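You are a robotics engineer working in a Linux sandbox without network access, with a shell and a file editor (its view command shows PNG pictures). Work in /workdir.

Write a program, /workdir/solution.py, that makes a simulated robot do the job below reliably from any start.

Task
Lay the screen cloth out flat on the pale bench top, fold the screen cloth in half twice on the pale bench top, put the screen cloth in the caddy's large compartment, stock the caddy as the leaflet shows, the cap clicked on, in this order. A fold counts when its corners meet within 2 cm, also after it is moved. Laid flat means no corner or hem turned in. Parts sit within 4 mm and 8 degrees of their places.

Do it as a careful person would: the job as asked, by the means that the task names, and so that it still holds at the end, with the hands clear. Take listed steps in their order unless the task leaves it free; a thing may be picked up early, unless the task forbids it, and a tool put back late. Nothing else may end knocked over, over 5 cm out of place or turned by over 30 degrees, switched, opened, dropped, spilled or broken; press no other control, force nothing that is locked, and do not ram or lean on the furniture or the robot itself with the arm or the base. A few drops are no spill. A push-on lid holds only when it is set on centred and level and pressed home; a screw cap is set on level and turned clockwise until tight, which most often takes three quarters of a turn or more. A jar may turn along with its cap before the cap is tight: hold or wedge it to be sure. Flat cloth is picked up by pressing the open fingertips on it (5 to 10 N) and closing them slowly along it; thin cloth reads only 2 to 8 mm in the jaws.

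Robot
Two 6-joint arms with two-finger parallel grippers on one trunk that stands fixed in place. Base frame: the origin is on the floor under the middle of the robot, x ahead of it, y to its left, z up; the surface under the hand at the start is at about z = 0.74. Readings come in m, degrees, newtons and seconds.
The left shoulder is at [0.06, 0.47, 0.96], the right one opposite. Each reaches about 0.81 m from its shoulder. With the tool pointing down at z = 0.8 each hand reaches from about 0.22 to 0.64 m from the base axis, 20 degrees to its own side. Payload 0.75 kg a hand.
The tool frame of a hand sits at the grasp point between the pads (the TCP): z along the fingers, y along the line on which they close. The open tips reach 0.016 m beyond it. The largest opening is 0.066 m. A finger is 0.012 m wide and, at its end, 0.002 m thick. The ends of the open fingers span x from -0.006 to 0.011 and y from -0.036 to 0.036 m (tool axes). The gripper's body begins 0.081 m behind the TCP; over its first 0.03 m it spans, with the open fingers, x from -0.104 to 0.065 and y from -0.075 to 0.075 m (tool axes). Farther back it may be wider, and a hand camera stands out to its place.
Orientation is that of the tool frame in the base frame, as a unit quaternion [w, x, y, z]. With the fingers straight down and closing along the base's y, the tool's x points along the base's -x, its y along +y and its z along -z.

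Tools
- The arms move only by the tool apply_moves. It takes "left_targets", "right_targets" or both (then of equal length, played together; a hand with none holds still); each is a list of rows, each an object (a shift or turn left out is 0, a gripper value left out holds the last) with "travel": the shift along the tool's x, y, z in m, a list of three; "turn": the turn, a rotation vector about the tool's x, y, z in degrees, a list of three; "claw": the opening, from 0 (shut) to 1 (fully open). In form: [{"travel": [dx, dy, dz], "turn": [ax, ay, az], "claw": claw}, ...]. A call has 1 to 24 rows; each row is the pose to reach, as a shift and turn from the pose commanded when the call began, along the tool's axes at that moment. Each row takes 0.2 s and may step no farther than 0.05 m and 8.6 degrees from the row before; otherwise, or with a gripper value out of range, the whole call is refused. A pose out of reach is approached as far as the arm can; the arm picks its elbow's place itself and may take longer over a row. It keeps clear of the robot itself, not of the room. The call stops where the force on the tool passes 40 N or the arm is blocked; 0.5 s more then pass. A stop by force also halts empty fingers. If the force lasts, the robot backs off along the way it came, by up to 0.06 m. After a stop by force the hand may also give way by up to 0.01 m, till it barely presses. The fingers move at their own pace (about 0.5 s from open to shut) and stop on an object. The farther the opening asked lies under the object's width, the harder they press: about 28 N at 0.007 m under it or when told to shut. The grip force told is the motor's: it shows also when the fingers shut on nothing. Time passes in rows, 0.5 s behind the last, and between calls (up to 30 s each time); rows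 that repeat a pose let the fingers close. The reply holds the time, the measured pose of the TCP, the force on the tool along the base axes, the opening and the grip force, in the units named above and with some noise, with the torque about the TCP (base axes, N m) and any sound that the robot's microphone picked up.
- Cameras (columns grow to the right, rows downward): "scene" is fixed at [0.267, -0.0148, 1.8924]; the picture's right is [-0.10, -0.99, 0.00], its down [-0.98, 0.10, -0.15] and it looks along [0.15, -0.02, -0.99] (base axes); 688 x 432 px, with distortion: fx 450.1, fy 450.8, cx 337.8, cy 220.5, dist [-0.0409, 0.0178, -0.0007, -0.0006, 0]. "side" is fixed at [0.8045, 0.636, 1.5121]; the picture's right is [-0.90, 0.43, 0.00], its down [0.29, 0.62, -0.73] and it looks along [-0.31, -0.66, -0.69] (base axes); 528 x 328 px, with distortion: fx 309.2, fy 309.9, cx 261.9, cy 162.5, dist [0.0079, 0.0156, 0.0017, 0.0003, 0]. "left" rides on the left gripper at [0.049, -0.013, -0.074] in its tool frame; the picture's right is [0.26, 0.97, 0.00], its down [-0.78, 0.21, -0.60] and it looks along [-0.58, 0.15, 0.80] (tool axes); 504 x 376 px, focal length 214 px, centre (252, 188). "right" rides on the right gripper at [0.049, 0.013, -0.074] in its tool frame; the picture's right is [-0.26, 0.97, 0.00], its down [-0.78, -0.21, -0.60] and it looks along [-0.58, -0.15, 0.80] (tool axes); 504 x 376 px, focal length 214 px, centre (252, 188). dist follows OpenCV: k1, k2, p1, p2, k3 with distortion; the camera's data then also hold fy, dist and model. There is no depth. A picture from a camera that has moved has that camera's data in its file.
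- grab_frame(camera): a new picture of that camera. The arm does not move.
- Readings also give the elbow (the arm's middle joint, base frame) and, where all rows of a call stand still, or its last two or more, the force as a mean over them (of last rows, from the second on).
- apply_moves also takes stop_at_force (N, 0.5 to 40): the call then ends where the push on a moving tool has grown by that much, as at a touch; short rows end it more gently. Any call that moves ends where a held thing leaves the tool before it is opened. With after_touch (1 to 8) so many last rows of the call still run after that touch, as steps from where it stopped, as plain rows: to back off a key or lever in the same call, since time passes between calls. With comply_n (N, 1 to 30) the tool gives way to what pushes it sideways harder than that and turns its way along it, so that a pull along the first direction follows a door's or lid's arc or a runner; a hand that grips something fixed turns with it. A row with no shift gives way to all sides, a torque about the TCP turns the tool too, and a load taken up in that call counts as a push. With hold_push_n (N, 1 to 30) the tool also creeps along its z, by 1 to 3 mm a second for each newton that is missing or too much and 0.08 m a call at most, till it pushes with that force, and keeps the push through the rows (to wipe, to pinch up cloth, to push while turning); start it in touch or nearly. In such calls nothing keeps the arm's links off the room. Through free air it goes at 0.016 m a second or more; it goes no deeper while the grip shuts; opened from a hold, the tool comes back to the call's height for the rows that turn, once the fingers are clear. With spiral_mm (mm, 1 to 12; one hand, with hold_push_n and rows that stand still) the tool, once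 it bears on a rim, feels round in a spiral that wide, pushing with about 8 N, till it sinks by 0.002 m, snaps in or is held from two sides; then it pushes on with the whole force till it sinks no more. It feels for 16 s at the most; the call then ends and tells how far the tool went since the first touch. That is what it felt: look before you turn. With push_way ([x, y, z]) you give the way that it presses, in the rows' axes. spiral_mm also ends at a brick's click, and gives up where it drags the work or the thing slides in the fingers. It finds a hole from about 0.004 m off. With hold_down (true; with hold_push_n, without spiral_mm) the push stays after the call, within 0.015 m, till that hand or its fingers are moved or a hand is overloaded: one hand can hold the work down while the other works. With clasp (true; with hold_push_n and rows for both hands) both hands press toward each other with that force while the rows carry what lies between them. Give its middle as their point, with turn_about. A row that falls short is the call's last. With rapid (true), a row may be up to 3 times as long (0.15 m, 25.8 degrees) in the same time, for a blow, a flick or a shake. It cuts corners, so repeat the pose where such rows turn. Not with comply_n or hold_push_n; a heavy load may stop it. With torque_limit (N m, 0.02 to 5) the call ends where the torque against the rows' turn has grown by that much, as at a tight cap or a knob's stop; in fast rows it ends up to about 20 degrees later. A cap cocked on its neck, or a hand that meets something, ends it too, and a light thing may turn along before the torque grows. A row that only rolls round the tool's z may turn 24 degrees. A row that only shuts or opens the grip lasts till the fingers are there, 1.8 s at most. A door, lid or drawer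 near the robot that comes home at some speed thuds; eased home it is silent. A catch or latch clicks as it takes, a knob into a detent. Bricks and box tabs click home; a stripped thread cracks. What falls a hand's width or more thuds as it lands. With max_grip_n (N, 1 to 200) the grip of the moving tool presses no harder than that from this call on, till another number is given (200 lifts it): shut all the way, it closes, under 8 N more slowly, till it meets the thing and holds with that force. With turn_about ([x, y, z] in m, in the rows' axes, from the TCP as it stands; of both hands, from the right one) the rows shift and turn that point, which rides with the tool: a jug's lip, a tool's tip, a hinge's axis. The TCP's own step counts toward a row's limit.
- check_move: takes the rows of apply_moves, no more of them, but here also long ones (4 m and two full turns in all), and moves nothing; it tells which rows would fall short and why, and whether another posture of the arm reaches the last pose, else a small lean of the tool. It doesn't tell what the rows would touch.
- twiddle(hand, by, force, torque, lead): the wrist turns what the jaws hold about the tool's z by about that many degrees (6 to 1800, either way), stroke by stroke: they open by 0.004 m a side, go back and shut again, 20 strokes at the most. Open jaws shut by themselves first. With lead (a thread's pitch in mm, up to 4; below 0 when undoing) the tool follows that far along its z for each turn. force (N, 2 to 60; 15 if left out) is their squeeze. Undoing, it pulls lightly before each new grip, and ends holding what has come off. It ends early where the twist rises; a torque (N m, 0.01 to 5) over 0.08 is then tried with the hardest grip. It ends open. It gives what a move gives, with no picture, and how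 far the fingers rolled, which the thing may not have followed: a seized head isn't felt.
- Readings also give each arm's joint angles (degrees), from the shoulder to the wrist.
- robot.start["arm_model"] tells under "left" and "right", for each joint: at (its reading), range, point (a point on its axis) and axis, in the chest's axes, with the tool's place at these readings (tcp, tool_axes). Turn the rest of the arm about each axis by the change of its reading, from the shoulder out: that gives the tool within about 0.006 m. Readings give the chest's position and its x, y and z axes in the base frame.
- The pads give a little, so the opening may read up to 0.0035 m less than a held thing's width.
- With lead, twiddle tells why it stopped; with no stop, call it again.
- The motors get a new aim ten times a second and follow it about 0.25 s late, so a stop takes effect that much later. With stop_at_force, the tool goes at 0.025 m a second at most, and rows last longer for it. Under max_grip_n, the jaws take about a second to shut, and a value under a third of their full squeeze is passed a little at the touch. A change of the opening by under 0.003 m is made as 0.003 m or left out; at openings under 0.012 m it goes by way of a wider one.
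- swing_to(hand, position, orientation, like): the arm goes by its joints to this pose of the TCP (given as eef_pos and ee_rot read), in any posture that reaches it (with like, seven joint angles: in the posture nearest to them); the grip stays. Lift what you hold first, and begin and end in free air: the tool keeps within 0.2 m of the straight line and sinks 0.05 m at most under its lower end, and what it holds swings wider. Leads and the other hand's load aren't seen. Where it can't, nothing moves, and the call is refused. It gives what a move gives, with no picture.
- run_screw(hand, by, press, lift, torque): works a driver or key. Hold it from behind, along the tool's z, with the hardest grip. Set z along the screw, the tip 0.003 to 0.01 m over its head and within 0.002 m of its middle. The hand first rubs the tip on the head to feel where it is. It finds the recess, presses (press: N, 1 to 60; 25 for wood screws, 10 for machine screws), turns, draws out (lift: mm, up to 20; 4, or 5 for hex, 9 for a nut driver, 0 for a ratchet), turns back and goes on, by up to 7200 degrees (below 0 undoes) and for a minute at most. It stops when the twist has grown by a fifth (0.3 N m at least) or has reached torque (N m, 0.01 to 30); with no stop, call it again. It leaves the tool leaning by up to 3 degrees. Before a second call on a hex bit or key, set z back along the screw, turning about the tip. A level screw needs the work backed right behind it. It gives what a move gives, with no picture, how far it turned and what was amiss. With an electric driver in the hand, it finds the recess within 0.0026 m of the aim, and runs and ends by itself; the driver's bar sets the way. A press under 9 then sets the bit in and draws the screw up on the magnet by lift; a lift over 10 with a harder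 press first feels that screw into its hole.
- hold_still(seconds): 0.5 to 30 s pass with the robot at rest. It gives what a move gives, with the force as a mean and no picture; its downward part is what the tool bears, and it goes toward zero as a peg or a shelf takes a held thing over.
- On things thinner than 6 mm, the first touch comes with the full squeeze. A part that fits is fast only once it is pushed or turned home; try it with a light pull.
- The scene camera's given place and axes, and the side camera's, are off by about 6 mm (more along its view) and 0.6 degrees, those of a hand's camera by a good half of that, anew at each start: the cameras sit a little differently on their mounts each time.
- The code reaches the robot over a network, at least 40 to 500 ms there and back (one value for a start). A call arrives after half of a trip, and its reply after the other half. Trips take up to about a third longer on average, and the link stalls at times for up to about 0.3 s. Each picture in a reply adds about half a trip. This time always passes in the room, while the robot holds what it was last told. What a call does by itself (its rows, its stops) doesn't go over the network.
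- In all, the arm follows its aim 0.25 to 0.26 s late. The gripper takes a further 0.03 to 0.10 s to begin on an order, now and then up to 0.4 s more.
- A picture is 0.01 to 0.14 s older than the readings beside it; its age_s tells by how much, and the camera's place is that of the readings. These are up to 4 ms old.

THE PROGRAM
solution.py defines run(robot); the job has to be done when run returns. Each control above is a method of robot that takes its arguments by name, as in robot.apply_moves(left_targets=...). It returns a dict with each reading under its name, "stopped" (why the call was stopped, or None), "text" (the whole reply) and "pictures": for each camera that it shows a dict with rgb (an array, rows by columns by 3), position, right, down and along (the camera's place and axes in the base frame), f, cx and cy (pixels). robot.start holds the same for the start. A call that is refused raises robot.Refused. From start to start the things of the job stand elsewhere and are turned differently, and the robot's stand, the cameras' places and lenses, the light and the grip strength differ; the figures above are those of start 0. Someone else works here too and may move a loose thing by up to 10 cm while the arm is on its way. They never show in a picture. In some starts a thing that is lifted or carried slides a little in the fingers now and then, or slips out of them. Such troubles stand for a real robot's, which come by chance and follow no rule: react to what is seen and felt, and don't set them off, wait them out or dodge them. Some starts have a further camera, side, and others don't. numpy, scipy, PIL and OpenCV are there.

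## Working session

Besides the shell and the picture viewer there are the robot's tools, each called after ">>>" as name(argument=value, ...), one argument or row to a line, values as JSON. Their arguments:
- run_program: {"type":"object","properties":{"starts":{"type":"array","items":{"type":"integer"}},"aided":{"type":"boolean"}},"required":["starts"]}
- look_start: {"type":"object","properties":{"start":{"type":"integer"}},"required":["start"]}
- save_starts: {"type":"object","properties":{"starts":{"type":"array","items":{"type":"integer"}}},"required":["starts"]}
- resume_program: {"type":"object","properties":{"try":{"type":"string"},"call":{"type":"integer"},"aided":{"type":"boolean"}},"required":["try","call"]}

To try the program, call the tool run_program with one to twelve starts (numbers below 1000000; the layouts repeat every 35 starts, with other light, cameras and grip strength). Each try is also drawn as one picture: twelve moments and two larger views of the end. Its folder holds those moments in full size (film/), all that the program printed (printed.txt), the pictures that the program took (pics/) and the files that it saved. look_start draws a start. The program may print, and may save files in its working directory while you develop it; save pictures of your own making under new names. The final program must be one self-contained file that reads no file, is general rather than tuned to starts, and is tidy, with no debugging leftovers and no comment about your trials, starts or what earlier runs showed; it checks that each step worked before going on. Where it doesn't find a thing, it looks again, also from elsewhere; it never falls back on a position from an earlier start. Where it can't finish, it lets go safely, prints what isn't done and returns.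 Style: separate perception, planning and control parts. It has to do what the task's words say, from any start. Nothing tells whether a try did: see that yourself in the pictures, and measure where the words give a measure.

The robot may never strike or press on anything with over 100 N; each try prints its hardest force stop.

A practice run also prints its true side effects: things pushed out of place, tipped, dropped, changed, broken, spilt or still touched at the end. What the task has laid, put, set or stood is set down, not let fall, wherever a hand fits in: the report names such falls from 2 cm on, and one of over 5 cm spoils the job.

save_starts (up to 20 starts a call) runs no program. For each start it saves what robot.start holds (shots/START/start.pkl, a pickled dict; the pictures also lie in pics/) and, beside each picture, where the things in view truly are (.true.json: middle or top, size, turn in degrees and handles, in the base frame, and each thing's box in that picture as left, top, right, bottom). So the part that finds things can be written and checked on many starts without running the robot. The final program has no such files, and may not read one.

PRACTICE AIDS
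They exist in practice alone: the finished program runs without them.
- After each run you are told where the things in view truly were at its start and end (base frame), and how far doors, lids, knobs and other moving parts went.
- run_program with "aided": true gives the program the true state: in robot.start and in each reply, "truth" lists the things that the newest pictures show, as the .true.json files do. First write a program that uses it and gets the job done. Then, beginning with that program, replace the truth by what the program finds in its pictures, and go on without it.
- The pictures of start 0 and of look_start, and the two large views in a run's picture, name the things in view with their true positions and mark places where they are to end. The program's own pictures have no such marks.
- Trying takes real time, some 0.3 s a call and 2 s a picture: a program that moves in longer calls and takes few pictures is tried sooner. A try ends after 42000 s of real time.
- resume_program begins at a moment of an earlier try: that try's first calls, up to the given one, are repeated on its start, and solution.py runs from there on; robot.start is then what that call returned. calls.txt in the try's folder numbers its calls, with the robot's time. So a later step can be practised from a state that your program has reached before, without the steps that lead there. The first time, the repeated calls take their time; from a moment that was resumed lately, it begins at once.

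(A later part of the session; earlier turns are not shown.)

View /workdir/view/a.png

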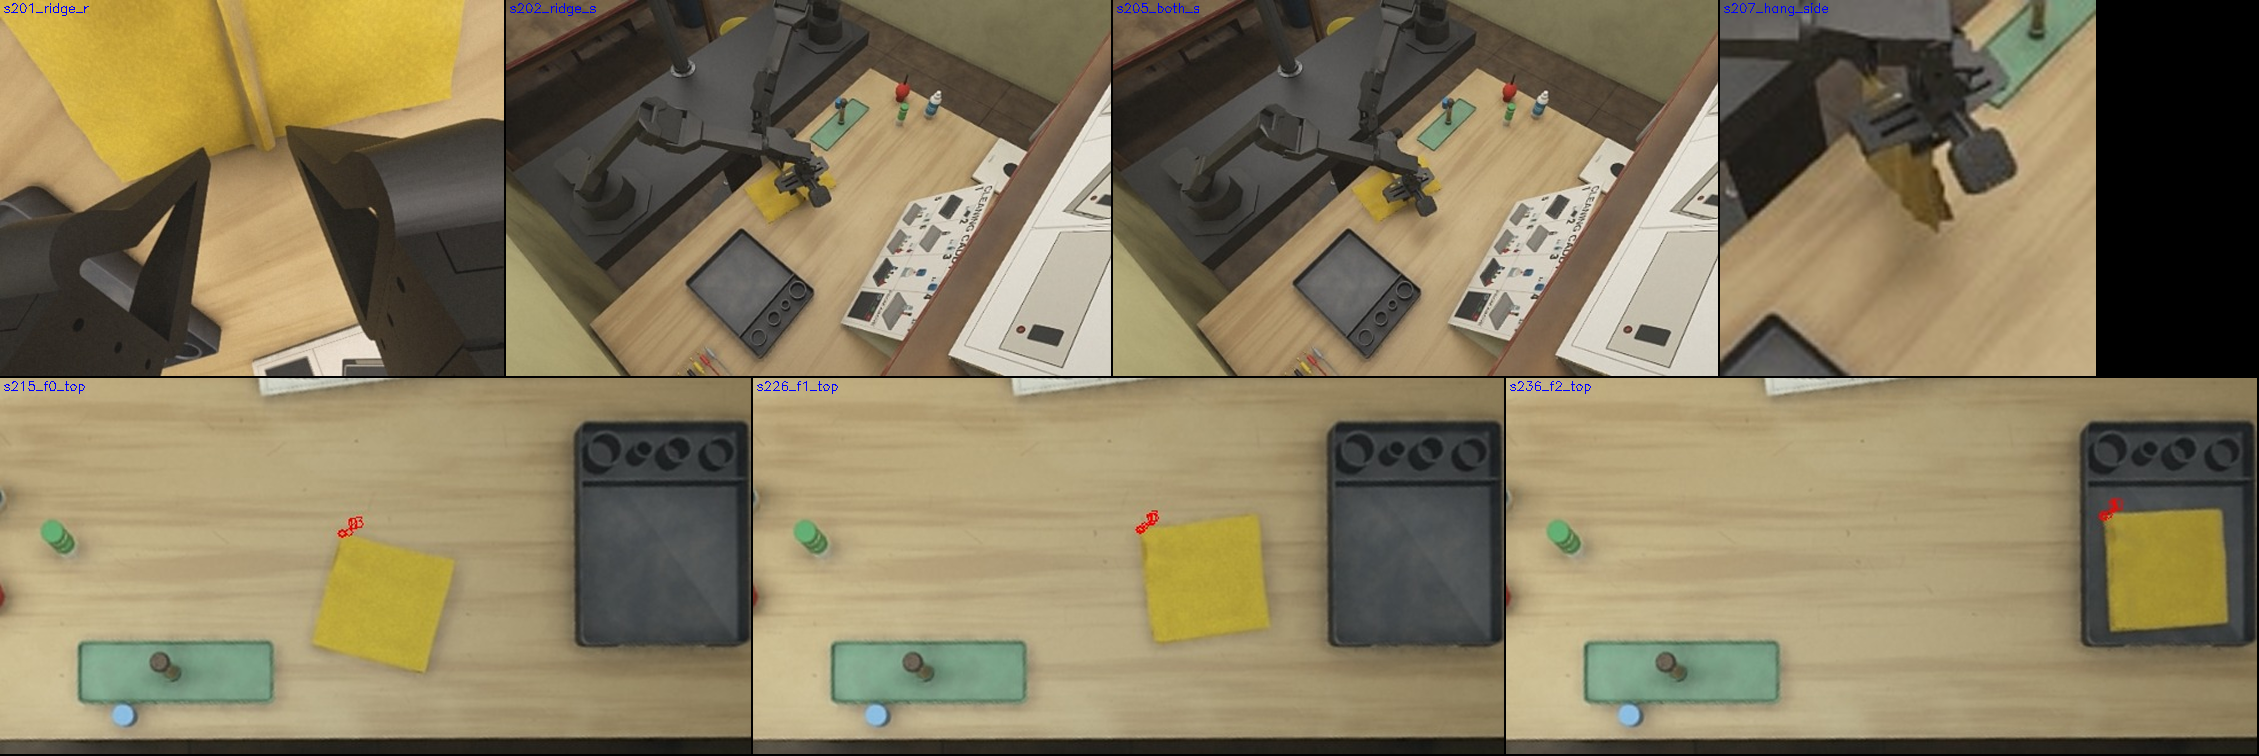

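```bash
cd /workdir/dev; cat > e1.py <<'EOF'
from ed import *
rep('34_plan_folds.py','''    for tilt in (30, 35, 25, 40, 45):
''','''    for tilt, roll in ((30, 0), (35, 0), (25, 0), (30, -8), (35, -8), (40, 0), (35, -16), (40, -16), (45, -8)):
''')
rep('34_plan_folds.py','yaw, tilt - 37, 0.04)}','yaw, tilt - 37, 0.04, roll=roll)}')
rep('51_cloth_skills.py','rig.move(side, grip.above(0.01), speed=0.08)','rig.move(side, grip.above(0.01 + abs(grip.roll) / 8000), speed=0.08)')
rep('34_plan_folds.py','''def plan_first_fold(errors, bench):''','''def second_fold_strain(ends, way):
    """What it costs the hands to reach the line of the second fold, if the first is laid down at these places."""
    return sum((np.maximum(lean_to_reach(side, at_height(ends - back * direction(way), BENCH_Z)) - easy, 0) / 5) ** 2
               for side, back, easy in (("left", 0.0, 8), ("right", 0.085, -5))) + (np.maximum(0.345 - ends[:, 0], 0) / 0.015) ** 2


def plan_first_fold(errors, bench):''')
rep('34_plan_folds.py','ways_about(145, range(130, 171, 8)), (0.37, -0.07))','ways_about(145, range(130, 171, 8)), second_fold_strain)')
rep('34_plan_folds.py','''ways_about(-100, range(-131, -90, 8)), near)''','''ways_about(-100, range(-131, -90, 8)),
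                  lambda ends, _: (length(ends - near) / 0.08) ** 2)''')
rep('31_plan_hands.py','''    near: tuple = None      # where the end should be, if that matters''','''    rate: object = None     # gives further costs for ends and a heading, if it matters where the cloth lies''')
rep('31_plan_hands.py','''        astray = 0 if self.near is None else (length(ends - self.near) / 0.08) ** 2
''','')
rep('31_plan_hands.py','cost = cost + astray + (np','cost = cost + (self.rate(ends, way) if self.rate else 0) + (np')
EOF
python3 e1.py; python3 build.py dbg.py; (python3 d13.py $(seq 0 17) > /tmp/a1.txt &  python3 d13.py $(seq 18 34) > /tmp/a2.txt; wait; cat /tmp/a1.txt /tmp/a2.txt)
```

```text
0 [250, 480] [395, -18] 146 room [49, 24] [(30, -99), [420, -105], (30, -99), (30, -99), (30, -99), (30, -99)] 2 s
1 [300, 530] [408, -42] 154 room [37, 16] [(30, -107), [432, -68], (30, -107), (30, -107), (35, -99), (30, -107)] 2 s
2 [250, 480] [382, -5] 146 room [45, 27] [(30, -99), [407, -93], (30, -99), (30, -99), (30, -99), (30, -99)] 2 s
3 [250, 530] [370, -18] 146 room [32, 31] [(30, -99), [407, -80], (30, -99), (30, -99), (30, -99), (30, -99)] 2 s
4 [200, 480] [357, 7] 146 room [53, 28] [(30, -99), [370, -93], (30, -99), (30, -99), (30, -99), 0] 2 s
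5 [250, 530] [370, -18] 146 room [32, 31] [(30, -99), [407, -80], (30, -99), (30, -99), (30, -99), (30, -99)] 2 s
6 [250, 580] [370, 7] 146 room [32, 45] [(30, -99), [407, -68], (30, -99), (30, -99), (30, -99), (30, -99)] 2 s
7 [200, 530] [345, 20] 146 room [56, 31] [(30, -99), [370, -93], (30, -99), (30, -99), (30, -99), (30, -99)] 2 s
8 [200, 430] [370, -43] 154 room [53, 28] [(30, -107), [395, -93], (30, -107), (30, -107), (30, -107), 0] 2 s
9 [250, 480] [395, -55] 154 room [53, 28] [(30, -107), [432, -80], (30, -107), (30, -107), (30, -107), (30, -107)] 2 s
10 [250, 480] [407, -43] 154 room [53, 28] [(30, -99), [407, -105], (30, -99), (30, -99), (35, -99), (30, -99)] 2 s
11 [250, 530] [370, -18] 146 room [32, 31] [(30, -99), [407, -80], (30, -99), (30, -99), (30, -99), (30, -99)] 2 s
12 [250, 480] [395, -18] 146 room [49, 24] [(30, -99), [420, -105], (30, -99), (30, -99), (30, -99), (30, -99)] 2 s
13 [250, 430] [407, -55] 162 room [39, 14] [0, (30, -107), 0, (35, -107), 0] 2 s
14 [250, 480] [395, -18] 146 room [51, 26] [(30, -107), [420, -93], (30, -107), (30, -107), (30, -107), 0] 2 s
15 [250, 480] [395, -18] 146 room [49, 24] [(30, -99), [420, -105], (30, -99), (30, -99), (30, -99), (30, -99)] 2 s
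16 [250, 430] [395, -55] 154 room [53, 28] [(30, -107), [420, -93], (30, -107), (30, -107), (30, -107), 0] 2 s
17 [250, 530] [370, -18] 146 room [32, 31] [(30, -99), [407, -80], (30, -99), (30, -99), (30, -99), (30, -99)] 2 s
18 [300, 530] [408, -42] 154 room [37, 38] [(30, -99), [408, -93], (30, -99), (30, -99), (35, -99), (30, -99)] 2 s
19 [250, 430] [407, -55] 162 room [42, 17] [(35, -107), [432, -93], (30, -107), (30, -107), (35, -107), (35, -107)] 2 s
20 [250, 480] [382, -18] 146 room [45, 23] [(30, -99), [407, -105], (30, -99), (30, -99), (30, -99), (30, -99)] 2 s
21 [300, 530] [395, -68] 162 room [26, 1] [(30, -99), [445, -93], (35, -99), (30, -99), (30, -99), (30, -99)] 2 s
22 [200, 430] [370, -30] 154 room [55, 30] [(30, -99), [395, -80], (30, -99), (30, -99), (30, -99), (30, -99)] 2 s
23 [200, 530] [345, 20] 146 room [57, 48] [(30, -99), [370, -93], (30, -99), (30, -99), (30, -99), (30, -99)] 2 s
24 [250, 430] [420, -55] 162 room [46, 21] [(30, -107), [445, -93], (35, -107), 0, (30, -107), 0] 1 s
25 [250, 530] [370, 8] 146 room [32, 25] [(30, -99), [407, -80], (30, -99), (30, -99), (30, -99), (30, -99)] 2 s
26 [250, 580] [370, 7] 146 room [32, 45] [(30, -99), [407, -68], (30, -99), (30, -99), (30, -99), (30, -99)] 2 s
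27 [250, 480] [382, -30] 154 room [48, 23] [(30, -107), [407, -93], (35, -99), (30, -107), (30, -107), (30, -107)] 2 s
28 [250, 530] [370, -18] 146 room [32, 31] [(30, -99), [407, -80], (30, -99), (30, -99), (30, -99), (30, -99)] 2 s
29 [250, 430] [420, -55] 162 room [24, -1] [(30, -115), [445, -105], (35, -115), (30, -115), (30, -115), (30, -115)] 2 s
30 [250, 480] [395, -18] 146 room [49, 24] [(30, -99), [420, -105], (30, -99), (30, -99), (30, -99), (30, -99)] 2 s
31 [250, 480] [382, -5] 146 room [45, 25] [(30, -99), [407, -93], (30, -99), (30, -99), (30, -99), (30, -99)] 2 s
32 [300, 580] [395, -30] 162 room [19, 46] [(30, -99), [420, -80], (35, -99), (30, -99), (30, -99), (30, -99)] 2 s
33 [250, 480] [395, -18] 146 room [49, 24] [(30, -99), [420, -105], (30, -99), (30, -99), (30, -99), (30, -99)] 2 s
34 [200, 530] [345, 20] 146 room [57, 36] [(30, -99), [370, -93], (30, -99), (30, -99), (30, -99), (30, -99)] 2 s
```

```bash
cd /workdir/dev; cat > e1.py <<'EOF'
from ed import *
cut('src/34_plan_folds.py','def spine_grips','def plan_second_fold','''def spine_grips(errors, bench, fold, inward):
    """The ways to take the line of the second fold, best first: the left hand's pinch by the first fold,
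    and both hands' grips on the ridge that it has drawn. They lean apart to make room; less so if one is turned round."""
    yaw, solids = heading(inward), bench.solids()
    for turned, (tilt, roll) in itertools.product((False, True), ((-7, 0), (-2, 0), (-12, 0), (-7, -8), (-12, -8), (3, 0), (-2, -16), (8, -8))):
        first = Pinch(fold + 0.015 * inward, yaw - 180 * turned, -tilt - 18 if turned else tilt + 37, 0.046)
        drawn = first.place - RIDGE_DRAW * inward
        grips = {"left": replace(first, place=drawn), "right": Pinch(drawn + RIDGE_SPAN * inward, yaw, tilt, 0.04, roll=roll)}
        if (first.possible(errors["left"], solids) and all(grip.possible(errors[side], solids) for side, grip in grips.items())
                and transit({"left": grips["left"].above(RIDGE_LIFT), "right": stowed("right")},
                            {"right": beside_ridge(errors["right"], grips["right"])}, 0.25)):
            yield first, grips


''')
cut('src/34_plan_folds.py','def second_fold_strain','def plan_first_fold','''def second_fold_strain(bench, ends, way):
    """What it costs the hands to get at the line of the second fold, if the first is laid down at these places."""
    left, right = (lean_to_reach(side, at_height(ends - back * direction(way), BENCH_Z)) for side, back in zip(SIDES, (0, 0.085)))
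    room = np.min([solid.beside(ends + 0.09 * direction(way)) for solid in TRUNK + bench.standing()], axis=0)
    return sum(np.maximum(excess, 0) ** 2 for excess in ((left - 8) / 5, (right + 5) / 5, (0.1 - room) / 0.015))


''')
rep('34_plan_folds.py','8)), second_fold_strain)','8)), partial(second_fold_strain, bench))')
rep('00_head.py','from dataclasses import dataclass, field, replace\n','from dataclasses import dataclass, field, replace\nfrom functools import partial\n')
EOF
python3 e1.py; python3 build.py dbg.py; (python3 d13.py 0 1 2 3 4 6 7 8 9 10 13 14 16 > /tmp/a1.txt &  python3 d13.py 18 19 20 21 22 23 24 27 29 31 32 34 > /tmp/a2.txt; wait; cat /tmp/a1.txt /tmp/a2.txt)
```

```text
0 [250, 480] [395, -18] 146 room [49, 24] [(30, -99), [420, -105], (30, -99), (30, -99), (30, -99), (30, -99)] 1 s
1 [300, 530] [408, -42] 154 room [37, 16] [(30, -107), [432, -68], (30, -107), (30, -107), (35, -99), (30, -107)] 2 s
2 [250, 480] [382, -5] 146 room [45, 27] [(30, -99), [407, -93], (30, -99), (30, -99), (30, -99), (30, -99)] 2 s
3 [250, 530] [370, -18] 146 room [32, 31] [(30, -99), [407, -80], (30, -99), (30, -99), (30, -99), (30, -99)] 2 s
4 [200, 480] [370, 7] 146 room [63, 38] [(30, -99), [370, -93], (30, -99), (30, -99), (30, -99), (30, -99)] 2 s
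6 [250, 580] [370, 7] 146 room [32, 45] [(30, -99), [407, -68], (30, -99), (30, -99), (30, -99), (30, -99)] 2 s
7 [200, 530] [370, 8] 146 room [82, 58] [(30, -99), [370, -93], (30, -99), (30, -99), (30, -99), (30, -99)] 2 s
8 [200, 430] [370, -43] 154 room [53, 28] [(30, -107), [395, -93], (30, -107), (30, -107), (30, -107), 6] 6 s
9 [250, 480] [395, -55] 154 room [53, 28] [(30, -107), [432, -80], (30, -107), (30, -107), (30, -107), (30, -107)] 2 s
10 [250, 480] [407, -43] 154 room [53, 28] [(30, -99), [407, -105], (30, -99), (30, -99), (35, -99), (30, -99)] 2 s
13 [250, 430] [407, -55] 162 room [39, 14] [(25, -107), [432, -105], (30, -107), 0, (35, -107), 0] 1 s
14 [250, 480] [395, -18] 146 room [51, 26] [(30, -107), [420, -93], (30, -107), (30, -107), (30, -107), (-21, -115)] 5 s
16 [250, 430] [395, -55] 154 room [53, 28] [(30, -107), [420, -93], (30, -107), (30, -107), (30, -107), 5] 5 s
18 [300, 530] [408, -42] 154 room [37, 38] [(30, -99), [408, -93], (30, -99), (30, -99), (35, -99), (30, -99)] 2 s
19 [250, 430] [407, -55] 162 room [42, 17] [(35, -107), [432, -93], (30, -107), (30, -107), (35, -107), (35, -107)] 2 s
20 [250, 480] [382, -18] 146 room [45, 23] [(30, -99), [407, -105], (30, -99), (30, -99), (30, -99), (30, -99)] 2 s
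21 [300, 530] [395, -68] 162 room [26, 1] [(30, -99), [445, -93], (35, -99), (30, -99), (30, -99), (30, -99)] 2 s
22 [200, 430] [370, -30] 154 room [55, 30] [(30, -99), [395, -80], (30, -99), (30, -99), (30, -99), (30, -99)] 2 s
23 [200, 530] [370, 8] 146 room [82, 76] [(30, -99), [370, -93], (30, -99), (30, -99), (30, -99), (30, -99)] 2 s
24 [250, 430] [420, -55] 162 room [46, 21] [(30, -107), [445, -93], (35, -107), (-21, -123), (30, -107), 0] 2 s
27 [250, 480] [382, -30] 154 room [48, 23] [(30, -107), [407, -93], (35, -99), (30, -107), (30, -107), (30, -107)] 2 s
29 [250, 430] [420, -55] 162 room [24, -1] [(30, -115), [445, -105], (35, -115), (30, -115), (30, -115), (30, -115)] 2 s
31 [250, 480] [382, -5] 146 room [45, 25] [(30, -99), [407, -93], (30, -99), (30, -99), (30, -99), (30, -99)] 1 s
32 [300, 580] [395, -30] 162 room [19, 46] [(30, -99), [420, -80], (35, -99), (30, -99), (30, -99), (30, -99)] 2 s
34 [200, 530] [370, 8] 146 room [82, 63] [(30, -99), [370, -93], (30, -99), (30, -99), (30, -99), (30, -99)] 2 s
```

```bash
cd /workdir/dev; cat > e1.py <<'EOF'
from ed import *
rep('34_plan_folds.py','''    for turned, (tilt, roll) in itertools.product((False, True), ((-7, 0), (-2, 0), (-12, 0), (-7, -8), (-12, -8), (3, 0), (-2, -16), (8, -8))):
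        first = Pinch(fold + 0.015 * inward, yaw - 180 * turned, -tilt - 18 if turned else tilt + 37, 0.046)
        drawn = first.place - RIDGE_DRAW * inward
''','''    for draw, roll, tilt in itertools.product(RIDGE_DRAWS, (0, -10), (30, 35, 25, 40, 45)):
        first = Pinch(fold + 0.015 * inward, yaw, tilt, 0.046)
        drawn = first.place - draw * inward
''')
rep('34_plan_folds.py','yaw, tilt, 0.04, roll=roll)','yaw, tilt - 37, 0.04, roll=roll)')
rep('34_plan_folds.py','They lean apart to make room; less so if one is turned round.','The hands lean apart to make room.')
rep('34_plan_folds.py','RIDGE_LIFT, RIDGE_DRAW = 0.015, 0.035        ','RIDGE_LIFT, RIDGE_DRAWS = 0.015, (0.035, 0.026)')
rep('34_plan_folds.py','((left - 8) / 5, (right + 5) / 5, (0.1 - room) / 0.015)','((left - 8) / 6, (right + 5) / 5, (0.11 - room) / 0.01)')
EOF
python3 e1.py; python3 build.py dbg.py; (python3 d13.py 0 1 2 3 4 6 7 8 9 10 13 14 16 > /tmp/a1.txt &  python3 d13.py 18 19 20 21 22 23 24 27 29 31 32 34 > /tmp/a2.txt; wait; cat /tmp/a1.txt /tmp/a2.txt)
```

```text
0 [250, 480] [395, -18] 146 room [49, 24] [(30, -99), [420, -105], (30, -99), (30, -99), (30, -99), (30, -99)] 2 s
1 [300, 530] [408, -42] 154 room [37, 16] [(30, -107), [432, -68], (40, -99), (30, -107), (35, -99), (30, -107)] 2 s
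2 [250, 480] [382, -5] 146 room [45, 27] [(30, -99), [407, -93], (40, -99), (30, -99), (30, -99), (30, -99)] 2 s
3 [250, 530] [382, -5] 146 room [45, 34] [(30, -99), [407, -80], (40, -99), (30, -99), (30, -99), (30, -99)] 2 s
4 [200, 480] [370, 7] 146 room [63, 38] [(30, -99), [370, -93], (40, -99), (30, -99), (30, -99), (30, -99)] 2 s
6 [250, 580] [370, 7] 146 room [32, 45] [(30, -99), [407, -68], (40, -99), (30, -99), (30, -99), (30, -99)] 2 s
7 [200, 530] [370, 8] 146 room [82, 58] [(30, -99), [370, -93], (40, -99), (30, -99), (30, -99), (30, -99)] 2 s
8 [200, 430] [382, -30] 154 room [59, 34] [(30, -107), [395, -93], (35, -107), (30, -107), (30, -107), (30, -107)] 2 s
9 [250, 480] [395, -55] 154 room [53, 28] [(30, -107), [432, -80], (30, -107), (30, -107), (30, -107), (30, -107)] 2 s
10 [250, 480] [407, -43] 154 room [53, 28] [(30, -99), [407, -105], (40, -99), (30, -99), (35, -99), (30, -99)] 2 s
13 [250, 430] [407, -55] 162 room [39, 14] [(25, -107), [432, -105], (30, -107), (30, -107), (35, -107), 0] 2 s
14 [250, 480] [395, -18] 146 room [51, 26] [(30, -107), [420, -93], (40, -99), (30, -107), (30, -107), (30, -107)] 2 s
16 [250, 430] [395, -55] 154 room [53, 28] [(30, -107), [420, -93], (30, -107), (30, -107), (30, -107), (30, -107)] 2 s
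18 [300, 530] [408, -42] 154 room [37, 38] [(30, -99), [408, -93], (40, -99), (30, -99), (35, -99), (30, -99)] 2 s
19 [250, 430] [407, -55] 162 room [42, 17] [(35, -107), [432, -93], (30, -107), (30, -107), (35, -107), (35, -107)] 2 s
20 [250, 480] [382, -18] 146 room [45, 23] [(30, -99), [407, -105], (30, -99), (30, -99), (30, -99), (30, -99)] 2 s
21 [300, 530] [420, -30] 154 room [49, 25] [(45, -99), [445, -93], (35, -99), (30, -99), (45, -99), (45, -99)] 2 s
22 [200, 430] [382, -43] 154 room [72, 47] [(30, -99), [395, -80], (30, -99), (30, -99), (30, -99), (30, -99)] 2 s
23 [200, 530] [370, 8] 146 room [82, 76] [(30, -99), [370, -93], (40, -99), (30, -99), (30, -99), (30, -99)] 2 s
24 [250, 430] [420, -55] 162 room [46, 21] [(30, -107), [445, -93], (30, -107), (35, -107), (40, -107), 0] 2 s
27 [250, 480] [382, -30] 154 room [48, 23] [(30, -107), [407, -93], (35, -99), (30, -107), (30, -107), (30, -107)] 2 s
29 [250, 430] [395, -55] 154 room [12, -9] [(30, -115), [445, -105], (30, -115), (30, -115), (30, -115), (30, -115)] 2 s
31 [250, 480] [382, -5] 146 room [45, 25] [(30, -99), [407, -93], (40, -99), (30, -99), (30, -99), (30, -99)] 2 s
32 [300, 580] [395, -30] 162 room [19, 46] [(40, -99), [445, -68], (45, -99), (30, -99), (40, -99), (40, -99)] 2 s
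34 [200, 530] [370, 8] 146 room [82, 63] [(30, -99), [370, -93], (40, -99), (30, -99), (30, -99), (30, -99)] 2 s
```

```bash
cd /workdir; cat src/21_calibration.py; ls runs/067_start56/pics | head -50; cat runs/067_start56/log.txt | cut -c1-200 | head
```

```text
# ======================================================================================
# Perception: calibration of the arms and cameras on the grain of the bench top
# ======================================================================================

def finger_outline():
    """Points on the outline of the open fingertips in tool axes, and points just beyond them."""
    points, beyond = [], []
    for sign in (-1, 1):
        back, front = np.array([-0.0011, sign * 0.033, 0.0148]), np.array([0.0087, sign * 0.033, 0.0148])
        edges = [(back, front - back, np.linspace(0.2, 0.8, 5)),
                 (back, np.array([0.18, 0, 1]), -np.linspace(0.002, 0.02, 8)),
                 (front + [0, sign * 0.0021, 0], np.array([0.21, sign * 0.41, -1]), np.linspace(0.002, 0.02, 8))]
        for origin, way, steps in edges:
            points += [origin + step * way for step in steps]
            beyond += [origin + step * way - sign * 1e-4 * unit(way) for step in steps]
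    return np.array(points), np.array(beyond)


def see_fingers(side, views):
    """The edge pixels and normals of the open fingertips in a hand's pictures."""
    grey = blur(np.percentile([view.rgb.mean(2) for view in views], 75, axis=0), 0.8)
    points, beyond = finger_outline()
    shift = np.zeros(3)
    project = lambda places, move: views[0].project(places, Pose(CAMERA_PLACE[side] + move, CAMERA_AXES[side]))
    for reach in (20, 12, 6, 3):
        pixels = project(points, shift)
        normals = normals_of(pixels, project(beyond, shift))
        edges, strength = find_edges(grey, pixels, normals, reach)
        good = strength > 3
        misfit = lambda move: np.r_[((project(points, move) - edges) * normals).sum(1)[good], move / 0.01]
        shift = least_squares(misfit, shift, loss="soft_l1", f_scale=reach / 6, x_scale=0.001).x
    return points[good], edges[good], normals[good]


class GrainMap:
    """The wood grain as the scene camera sees it, for telling where a hand's camera is."""
    CELL = 0.002
    BANDS = ((2.0, 10.0), (1.0, 6.0))

    def __init__(self, scene):
        self.origin = scene.pose.place
        self.grid = Grid(np.array([0.1, -0.9]), np.array([0.96, 0.66]), self.CELL)
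        shade, self.valid = self.from_above(scene, self.grid, scene.pose)
        self.grain = {band: self.band_pass(shade, self.valid, (0.8 * band[0], band[1])) for band in self.BANDS}

    @staticmethod
    def from_above(view, grid, pose):
        if "grain" not in view.cache:
            view.cache["grain"] = (blur(np.log(view.rgb.astype(np.float32).sum(2) + 10), 0.6),
                                   shrink(wood_mask(view), 2).astype(np.float32))
        pixels = grid.pixels(view, pose=pose)
        return remap(view.cache["grain"][0], pixels), remap(view.cache["grain"][1], pixels) > 0.99

    @staticmethod
    def band_pass(shade, valid, band):
        weight = valid.astype(np.float32)
        fine, wide = (blur(shade * weight, sigma) / (blur(weight, sigma) + 1e-6) for sigma in band)
        return np.clip(fine - wide, -0.05, 0.05) * weight

    def window(self, pose, radius):
        """The part of the map round what a hand's camera looks at."""
        middle = self.grid.index(pose.place + 0.08 * pose.axes[:, 2])
        low = np.clip(middle - radius / self.CELL, 0, np.array(self.grid.shape) - 40).astype(int)
        high = np.clip(middle + radius / self.CELL, low + 40, self.grid.shape).astype(int)
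        return Grid(self.grid.place(high - 1), self.grid.place(low), self.CELL), np.s_[low[0]:high[0], low[1]:high[1]]

    def search(self, view, pose):
        """The camera poses, up to about ten degrees from the given one, that fit the grain best."""
        grid, part = self.window(pose, 0.3)
        halve = lambda layer: cv2.resize(layer.astype(np.float32), None, fx=0.5, fy=0.5, interpolation=cv2.INTER_AREA)
        margin, found = 14, []
        grain = cv2.copyMakeBorder(halve(self.grain[self.BANDS[0]][part]), *[margin] * 4, cv2.BORDER_CONSTANT)
        for turn in itertools.product((-4.5, 0, 4.5), (-4.5, 0, 4.5), np.arange(-10.5, 11, 3.5)):
            turn = np.radians(turn)
            guess = Pose(pose.place - 0.1 * np.cross(UP, turn), turn_matrix(turn) @ pose.axes)
            shade, valid = self.from_above(view, grid, guess)
            patch = halve(self.band_pass(shade, valid, self.BANDS[0]))
            energy = (patch ** 2).sum() * np.maximum(cv2.matchTemplate(grain ** 2, halve(valid), cv2.TM_CCORR), 0)
            match = cv2.matchTemplate(grain, patch, cv2.TM_CCORR) / np.sqrt(energy + 1e-6)
            best = np.array(np.unravel_index(match.argmax(), match.shape)) - margin
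            found.append((match.max(), guess.shifted(at_height(-2 * self.CELL * best, 0))))
        return [guess for _, guess in sorted(found, key=lambda item: -item[0])[:3]]

    def register(self, view, pose, bands=BANDS):
        """Refine a camera's pose on the grain. None if too little of the bench is in view."""
        grid, part = self.window(pose, 0.36)
        prior, first, result = np.diag([0.02 ** -2] * 3 + [0.1 ** -2] * 3), pose, None
        for band in bands:
            grain = self.grain[band][part]
            slopes = -np.dstack(np.gradient(grain)) / self.CELL
            for _ in range(7):
                shade, valid = self.from_above(view, grid, pose)
                valid &= self.valid[part]
                used = shrink(valid, 2)
                if used.sum() < 2500:
                    return None
                known, seen = grain[used], self.band_pass(shade, valid, band)[used]
                error = seen * np.sqrt((known @ known) / (seen @ seen + 1e-12)) - known
                places = at_height(grid.xy[used], BENCH_Z)
                noise = 1.5 * np.median(abs(error)) + 1e-6
                weight = 1 / (noise ** 2 + error ** 2 / 4) / (8 * np.pi * band[0] ** 2)
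                weight /= 1 + (length(places - pose.place) / 0.35) ** 4
                jacobian = self.sensitivity(slopes[used], places - pose.place)
                weighted = jacobian.T * weight
                hessian = weighted @ jacobian + prior
                step = 1.5 * np.linalg.solve(hessian, weighted @ error - prior @ pose_difference(pose, first))
                pose = pose_moved(pose, step)
                if length(step[:3]) < 1e-4 and length(step[3:]) < 4e-4:
                    break
            by_scene = np.linalg.solve(hessian, weighted @ self.sensitivity(slopes[used], places - self.origin))
            match = (known @ seen) / np.sqrt((known @ known) * (seen @ seen) + 1e-12)
            result = Fix(view, pose, np.linalg.inv(hessian), by_scene, match)
        return result

    @staticmethod
    def sensitivity(slopes, rays):
        """How the grain seen along the rays changes as their camera shifts and turns."""
        by_shift = np.c_[slopes, -(slopes * rays[:, :2]).sum(1) / rays[:, 2]]
        return np.c_[by_shift, np.cross(rays, by_shift)]


@dataclass
class Fix:
    """Where a hand's camera was for one picture, as told by the grain."""
    view: View
    pose: Pose
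    covariance: np.ndarray
    by_scene: np.ndarray          # how the pose depends on the scene camera's
    match: float


def pose_difference(pose, other):
    return np.r_[pose.place - other.place, turn_vector(pose.axes @ other.axes.T)]


def pose_moved(pose, step):
    return Pose(pose.place + step[:3], turn_matrix(step[3:]) @ pose.axes)


def fit_errors(errors, fixes, fingers, scene_offset):
    """Fit the arms' errors in place; return the scene camera's correction and the misfit of each fix."""
    floor = np.diag([0.0004] * 3 + [0.0008] * 3) ** 2
    whiten = {side: [np.linalg.inv(np.linalg.cholesky(fix.covariance + floor)) for fix in fixes[side]] for side in fixes}
    scene_spread, count = np.array([0.007, 0.007, 0.012, 0.011, 0.011, 0.011]), len(ArmErrors.SPREAD)

    def arm_misfits(side, values, scene_step):
        arm = ArmErrors(side, values)
        return [w @ (pose_difference(fix.pose, arm.camera_pose(fix.view.joints)) + fix.by_scene @ scene_step)
                for fix, w in zip(fixes[side], whiten[side])]

    def misfit(x):
        parts = [(scene_offset + x[:6]) / scene_spread]
        for side, values in zip(fixes, x[6:].reshape(-1, count)):
            points, edges, normals = fingers[side]
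            seen = fixes[side][0].view.project(points, ArmErrors(side, values).camera_on_hand())
            parts += arm_misfits(side, values, x[:6]) + [((seen - edges) * normals).sum(1) / 0.7, values / ArmErrors.SPREAD]
        return np.concatenate(parts)

    start = np.concatenate([np.zeros(6)] + [errors[side].values for side in fixes])
    scale = np.concatenate([scene_spread] + [ArmErrors.SPREAD] * len(fixes))
    x = least_squares(misfit, start, loss="soft_l1", f_scale=2.0, x_scale=scale, max_nfev=12).x
    for side, values in zip(fixes, x[6:].reshape(-1, count)):
        errors[side].values = values
    return x[:6], {side: length(np.array(arm_misfits(side, errors[side].values, x[:6]))) for side in fixes}


def calibrate(scene, views, errors):
    """Correct the scene view's pose and the arms' errors from the hands' views; return the worst arm's misfit."""
    given, grain = scene.pose, GrainMap(scene)
    fingers = {side: see_fingers(side, views[side]) for side in SIDES}
    trusted = lambda fix: fix is not None and fix.match > 0.55
    for side in SIDES:
        fixes = []
        for view in views[side]:
            guess = errors[side].camera_pose(view.joints)
            guesses = grain.search(view, guess) if len(fixes) < 3 else [guess]
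            tries = [fix for fix in (grain.register(view, pose) for pose in guesses) if trusted(fix)]
            if tries:
                fixes.append(max(tries, key=lambda fix: fix.match))
                if len(fixes) <= 3:
                    fit_errors(errors, {side: fixes}, fingers, np.zeros(6))
        if len(fixes) < 4:
            return np.inf
        views = {**views, side: fixes}
    fixes = views
    for round_number in range(2):
        step, misfits = fit_errors(errors, fixes, fingers, pose_difference(scene.pose, given))
        scene.pose = pose_moved(scene.pose, step)
        if round_number == 0:
            grain = GrainMap(scene)
            again = lambda side, fix: grain.register(fix.view, errors[side].camera_pose(fix.view.joints), grain.BANDS[1:])
            fixes = {side: [new for new in (again(side, fix) for fix in fixes[side]) if trusted(new)] for side in SIDES}
            if min(len(found) for found in fixes.values()) < 4:
                return np.inf
    return max(np.median(values) for values in misfits.values())
000_left.json
000_left.png
000_right.json
000_right.png
000_scene.json
000_scene.png
000_side.json
000_side.png
005_scene.json
005_scene.png
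006_scene.json
006_scene.png
007_scene.json
007_scene.png
009_left.json
009_left.png
012_left.json
012_left.png
014_left.json
014_left.png
017_left.json
017_left.png
021_left.json
021_left.png
023_left.json
023_left.png
026_left.json
026_left.png
030_left.json
030_left.png
034_right.json
034_right.png
036_right.json
036_right.png
039_right.json
039_right.png
041_right.json
041_right.png
044_right.json
044_right.png
046_right.json
046_right.png
049_right.json
049_right.png
053_right.json
053_right.png
057_left.json
057_left.png
059_left.json
059_left.png
[80 t166] Traceback (most recent call last):
  File "solution.py", line 3449, in run
    bench=find_bench(rig,get_ready(rig)); checkpoint(rig,'ready')
                         ~~~~~~~~~^^^^^
  File "solution.py", line 2852, in get_ready
    raise Trouble("the cameras could not be calibrated on the bench top")
<run_path>.Trouble: the cameras could not be calibrated on the bench top

[80 t166] real 225.1256730556488
```

```bash
cd /workdir; cat src/20_percept_base.py; sed -n 1,40p runs/067_start56/pics/009_left.json | tr -d ' \n' | cut -c1-600; echo; grep -n "class View" -A22 src/10_geometry.py; cd dev; rm -f ../view/a.png; python3 z.py 4 '067_start56/pics/005_scene.png' '067_start56/pics/01*left.png' '067_start56/pics/02*left.png' '067_start56/pics/0[34]*right.png'
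```

```text
# ======================================================================================
# Perception: colours and edges
# ======================================================================================

def blur(image, sigma):
    return cv2.GaussianBlur(image.astype(np.float32, copy=False), (0, 0), sigma)


def disc(radius):
    size = 2 * max(int(round(radius)), 0) + 1
    return cv2.getStructuringElement(cv2.MORPH_ELLIPSE, (size, size))


def grow(mask, radius):
    return cv2.dilate(mask.astype(np.uint8), disc(radius)) > 0


def shrink(mask, radius):
    return cv2.erode(mask.astype(np.uint8), disc(radius)) > 0


def blobs(mask, smallest=1):
    """The connected parts of a mask, largest first."""
    count, labels, stats, _ = cv2.connectedComponentsWithStats(mask.astype(np.uint8))
    order = sorted(range(1, count), key=lambda i: -stats[i, cv2.CC_STAT_AREA])
    return [labels == i for i in order if stats[i, cv2.CC_STAT_AREA] >= smallest]


def log_colours(rgb, sigma):
    """log(red / green), log(green / blue) and log(green) of each pixel."""
    logs = np.log(blur(rgb, sigma) + 4)
    return np.dstack([logs[..., 0] - logs[..., 1], logs[..., 1] - logs[..., 2], logs[..., 1]])


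def wood_colour(view):
    """The log colour of the bench top: the commonest pale, warm colour where the bench has to be."""
    places = view.on_plane(np.dstack(np.indices(view.rgb.shape[:2])[::-1])[::2, ::2])
    values = log_colours(view.rgb, 1.0)[::2, ::2][(abs(places[..., :2] - [0.54, -0.12]) < [0.24, 0.54]).all(-1)]
    values = values[(values[:, 2] > np.log(90)) & (abs(values[:, 0] - 0.2) < 0.19) & (abs(values[:, 1] - 0.4) < 0.3)]
    if len(values) < 300:
        return np.array([0.18, 0.36, 5.05])
    counts, reds, blues = np.histogram2d(values[:, 0], values[:, 1], bins=[38, 30], range=[[0.01, 0.39], [0.1, 0.7]])
    i, j = np.unravel_index(blur(counts, 1.5).argmax(), counts.shape)
    near = (abs(values[:, 0] - reds[i] - 0.005) < 0.04) & (abs(values[:, 1] - blues[j] - 0.01) < 0.08)
    return np.median(values[near], axis=0)


def tints(view):
    """Log colours relative to the bench top, which takes out the light's and the camera's cast."""
    if "tints" not in view.cache:
        view.cache["tints"] = log_colours(view.rgb, 0.8) - wood_colour(view)
    return view.cache["tints"]


def wood_mask(view):
    tint = tints(view)
    mask = ((tint[..., 0] / 0.085) ** 2 + (tint[..., 1] / 0.17) ** 2 < 1) & (tint[..., 2] > -0.5)
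    return grow(shrink(grow(mask, 1), 2), 1)


def find_edges(image, pixels, normals, reach):
    """Where the image rises most along each normal, within reach pixels, and by how much a pixel."""
    steps = np.arange(-reach - 0.5, reach + 0.6, 0.5)
    slope = np.gradient(sample(image, pixels[:, None] + steps[:, None] * normals[:, None]), 0.5, axis=1)
    best = slope[:, 1:-1].argmax(1) + 1
    before, peak, after = (slope[np.arange(len(pixels)), best + k] for k in (-1, 0, 1))
    offset = steps[best] + 0.25 * np.clip((before - after) / (before - 2 * peak + after - 1e-9), -2, 2)
    return pixels + offset[:, None] * normals, np.where((peak >= before) & (peak >= after), peak, 0.0)


def normals_of(pixels, ahead):
    """Unit normals on the right-hand side of the steps from pixels to ahead, as the picture shows them."""
    along = unit(ahead - pixels)
    return np.stack([-along[..., 1], along[..., 0]], -1)
{"position":[0.2375,0.1344,1.0442],"right":[0.3944,0.9189,-0.0004],"down":[0.7371,-0.3162,0.5972],"along":[0.5487,-0.2358,-0.802],"f":213.7,"cx":252.0,"cy":188.0,"age_s":0.028}

199:class View:
200-    """A picture with its camera's lens and pose."""
201-
202-    def __init__(self, picture):
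203-        self.rgb = np.asarray(picture["rgb"])
204-        u, _, vt = np.linalg.svd(np.array([picture["right"], picture["down"], picture["along"]], float).T)
205-        self.pose = Pose(np.array(picture["position"], float), u @ vt)
206-        self.focal = np.array([picture["f"], picture.get("fy", picture["f"])], float)
207-        self.centre = np.array([picture["cx"], picture["cy"]], float) - 0.5
208-        self.distortion = np.array(picture.get("dist", np.zeros(5)), float)
209-        self.hidden = np.zeros(self.rgb.shape[:2], bool)
210-        self.joints = None
211-        self.cache = {}
212-
213-    def without(self, mask):
214-        """The same picture with more of its pixels hidden."""
215-        view = copy.copy(self)
216-        view.hidden = self.hidden | mask
217-        view.cache = {key: self.cache[key] for key in ("tints", "distances") if key in self.cache}
218-        return view
219-
220-    def unmasked(self):
221-        view = self.without(False)
```

View /workdir/view/a.png

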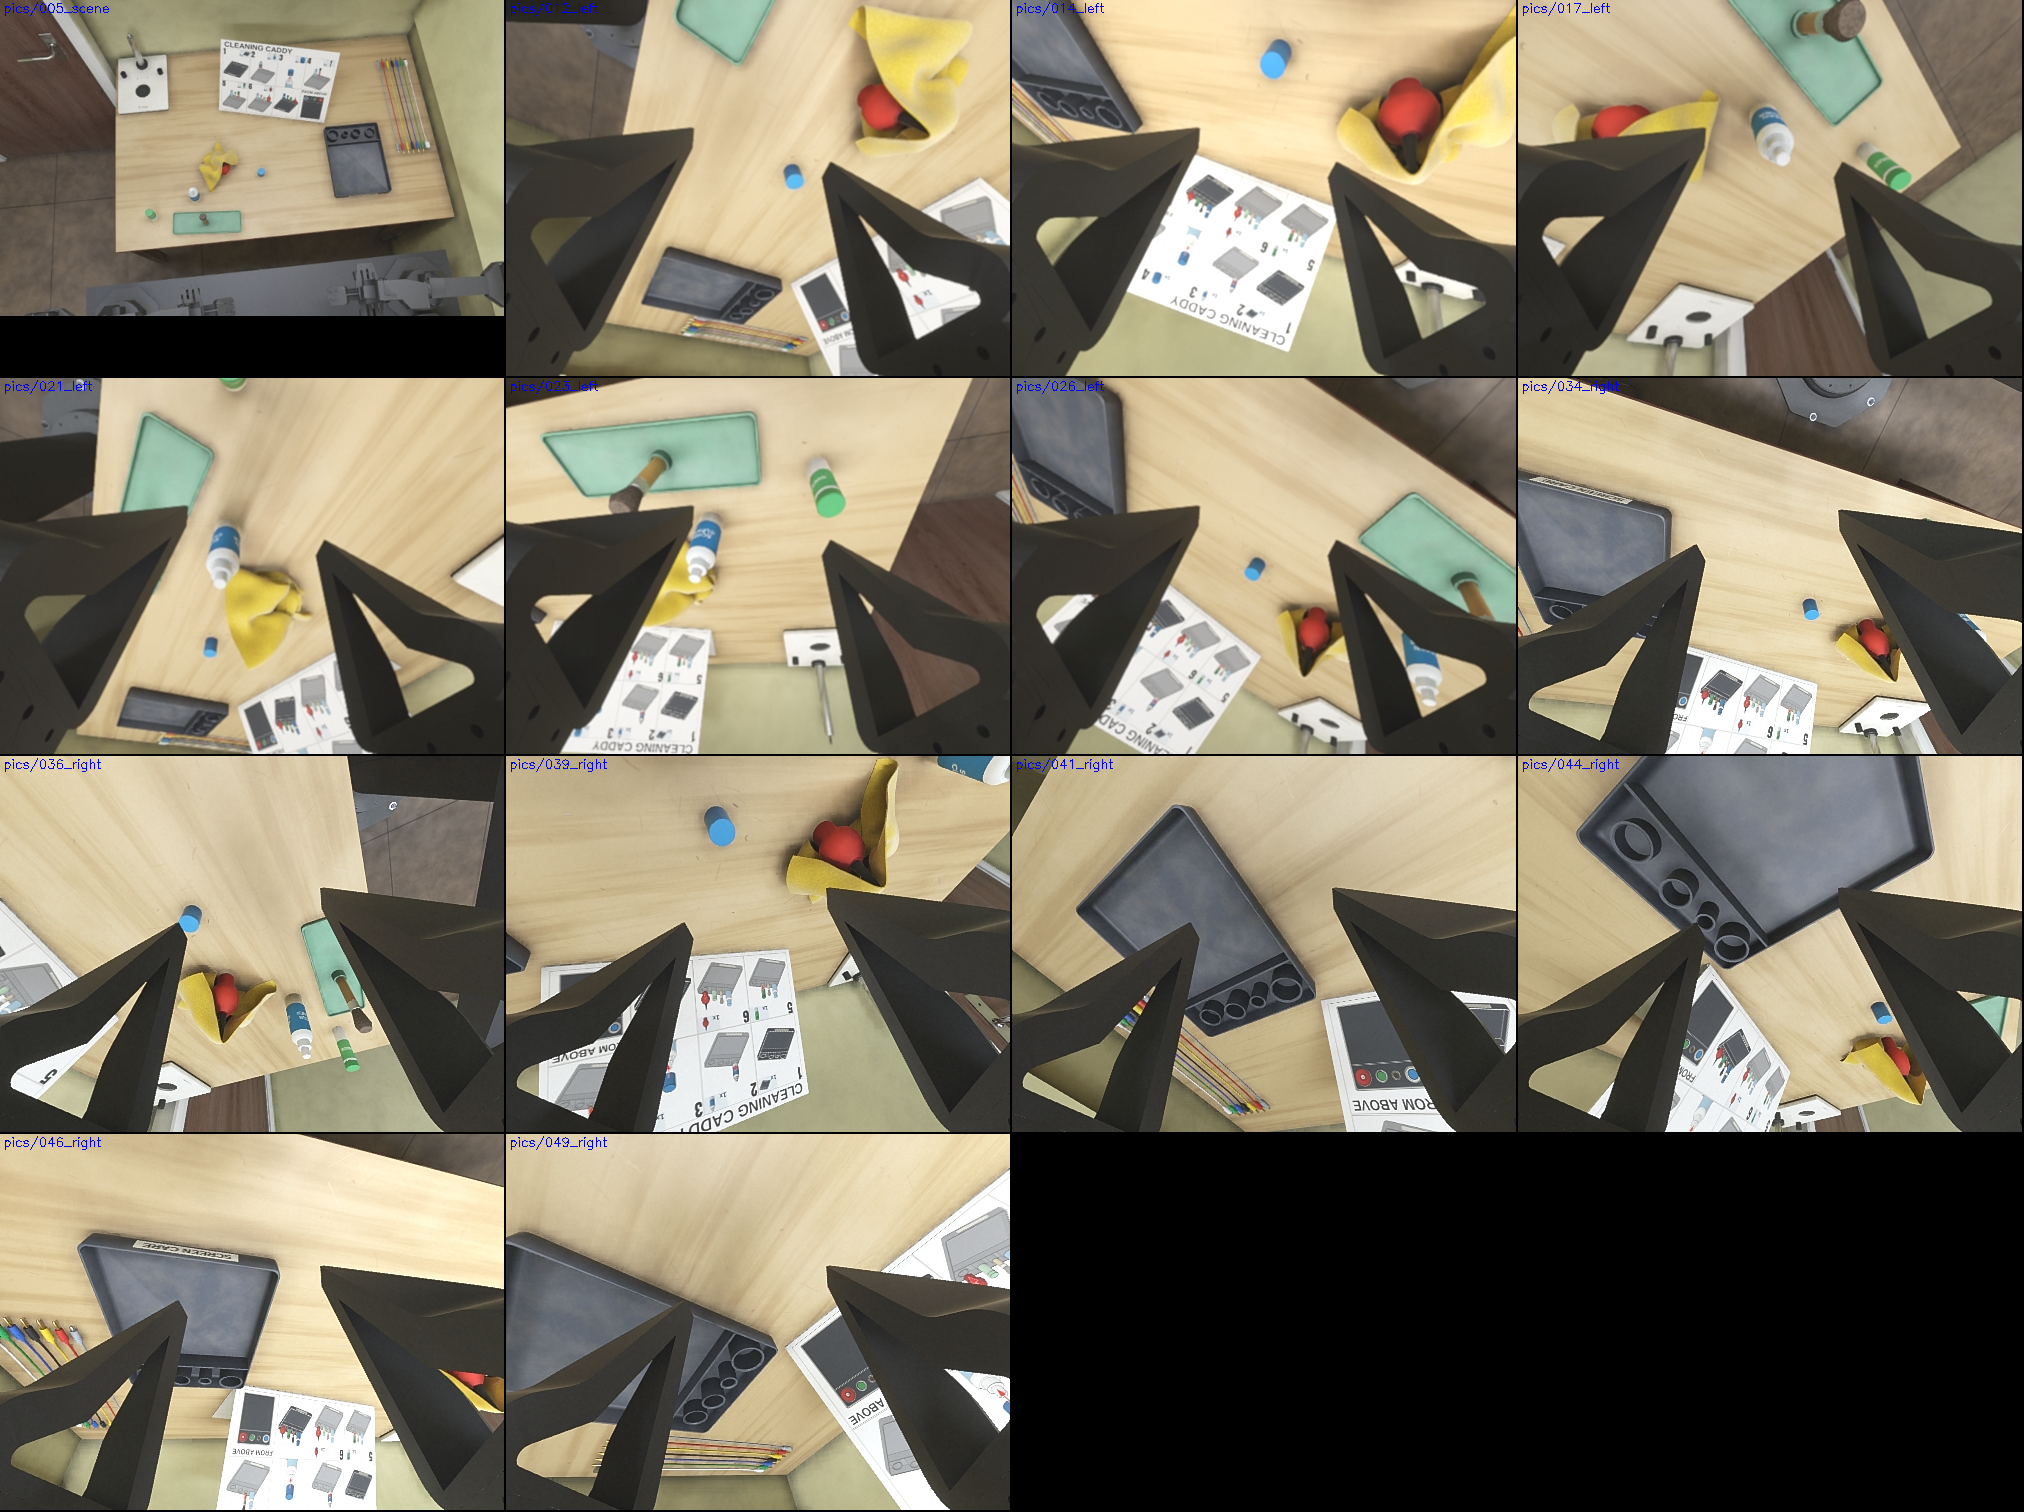

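```bash
cd /workdir/dev; python3 build.py >/dev/null; cat > cal.py <<'EOF'
import lib,sys,glob,json,time
from lib import *
from PIL import Image
np.set_printoptions(precision=2,suppress=True,linewidth=200)
def pic(f): return {**json.load(open(f[:-3]+'json')),'rgb':np.array(Image.open(f).convert('RGB')).astype(np.float32)}
def load(run,n=8):
    sc=[pic(f) for f in sorted(glob.glob('/workdir/runs/%s/pics/*scene.png'%run))[1:4]]
    scene=View({**sc[0],'rgb':np.mean([p['rgb'] for p in sc],0)}); views={}
    for s in SIDES:
        views[s]=[]
        for f in sorted(glob.glob('/workdir/runs/%s/pics/*%s.png'%(run,s)))[1:n+1]:
            v=View(pic(f)); axes=v.pose.axes@CAMERA_AXES[s].T; v.joints=inverse(s,Pose(v.pose.place-axes@CAMERA_PLACE[s],axes)); v.name=f[-13:]; views[s].append(v)
    return scene,views
if __name__=='__main__':
    reg=GrainMap.register
    def r(s,view,pose,bands=GrainMap.BANDS):
        f=reg(s,view,pose,bands); print(view.name,f and round(f.match,2),f and pose_difference(f.pose,view.pose)*[1000,1000,1000,57,57,57],'wood %.2f'%wood_mask(view).mean()); return f
    GrainMap.register=r
    scene,views=load(sys.argv[1]); E={s:ArmErrors(s) for s in SIDES}; print(calibrate(scene,views,E))
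EOF
python3 cal.py 067_start56
```

```text
/009_left.png 0.92 [20.33 -5.31 -0.58  0.71 -1.65  2.23] wood 0.32
/009_left.png 0.91 [19.7  -5.4  -1.17  0.69 -1.78  2.22] wood 0.32
/009_left.png 0.93 [20.33 -5.21 -0.26  0.68 -1.62  2.21] wood 0.32
/012_left.png 0.87 [17.08 -1.83 -1.92  0.86 -2.06  2.54] wood 0.40
/012_left.png 0.88 [16.65 -2.18 -2.15  0.88 -2.14  2.55] wood 0.40
/012_left.png 0.87 [16.63 -2.29 -2.11  0.9  -2.14  2.56] wood 0.40
/014_left.png 0.9 [18.02 -5.52 -2.88  0.39 -1.36  2.3 ] wood 0.40
/014_left.png 0.9 [17.95 -5.92 -3.03  0.41 -1.38  2.32] wood 0.40
/014_left.png 0.9 [18.01 -5.51 -3.01  0.38 -1.37  2.29] wood 0.40
/017_left.png 0.91 [23.18 -2.72 -0.27  1.24 -1.56  1.96] wood 0.43
/021_left.png 0.89 [18.67 -0.25  3.05  1.42 -0.97  2.01] wood 0.48
/023_left.png 0.21 [51.67 19.12 16.96 -3.19  6.14  1.53] wood 0.40
/026_left.png 0.86 [20.34 -4.43 -7.39  0.21 -1.84  1.98] wood 0.38
/030_left.png 0.88 [19.19  4.55  2.68  1.5  -1.92  2.3 ] wood 0.33
034_right.png 0.94 [25.6   3.39 -4.51  0.25  1.74  1.19] wood 0.39
034_right.png 0.93 [25.6   3.31 -4.49  0.26  1.74  1.19] wood 0.39
034_right.png 0.94 [25.13  3.69 -5.05  0.21  1.64  1.18] wood 0.39
036_right.png 0.87 [27.4  -0.17 -2.76  0.34  1.88  1.69] wood 0.49
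036_right.png 0.86 [26.48 -0.05 -3.19  0.32  1.71  1.66] wood 0.49
036_right.png 0.87 [27.52  0.02 -2.69  0.3   1.91  1.7 ] wood 0.49
039_right.png 0.83 [27.22 -1.32 -1.92  0.26  1.34  1.68] wood 0.47
039_right.png 0.82 [26.78 -2.52 -3.38  0.35  1.14  1.85] wood 0.47
039_right.png 0.83 [27.17 -0.49 -1.98  0.17  1.33  1.59] wood 0.47
041_right.png 0.18 [35.73 21.19 22.58 -0.05  8.04  0.58] wood 0.49
044_right.png -0.02 [12.39  5.68  6.27 -0.2   3.36  2.11] wood 0.35
046_right.png 0.17 [ 20.21 -35.39  -1.14   5.18   5.13   4.82] wood 0.49
049_right.png 0.21 [-18.15  -2.91   4.53   3.48  -1.35   0.48] wood 0.48
053_right.png 0.2 [ -9.5    1.05 -10.29   2.52   1.48   1.5 ] wood 0.39
inf
```

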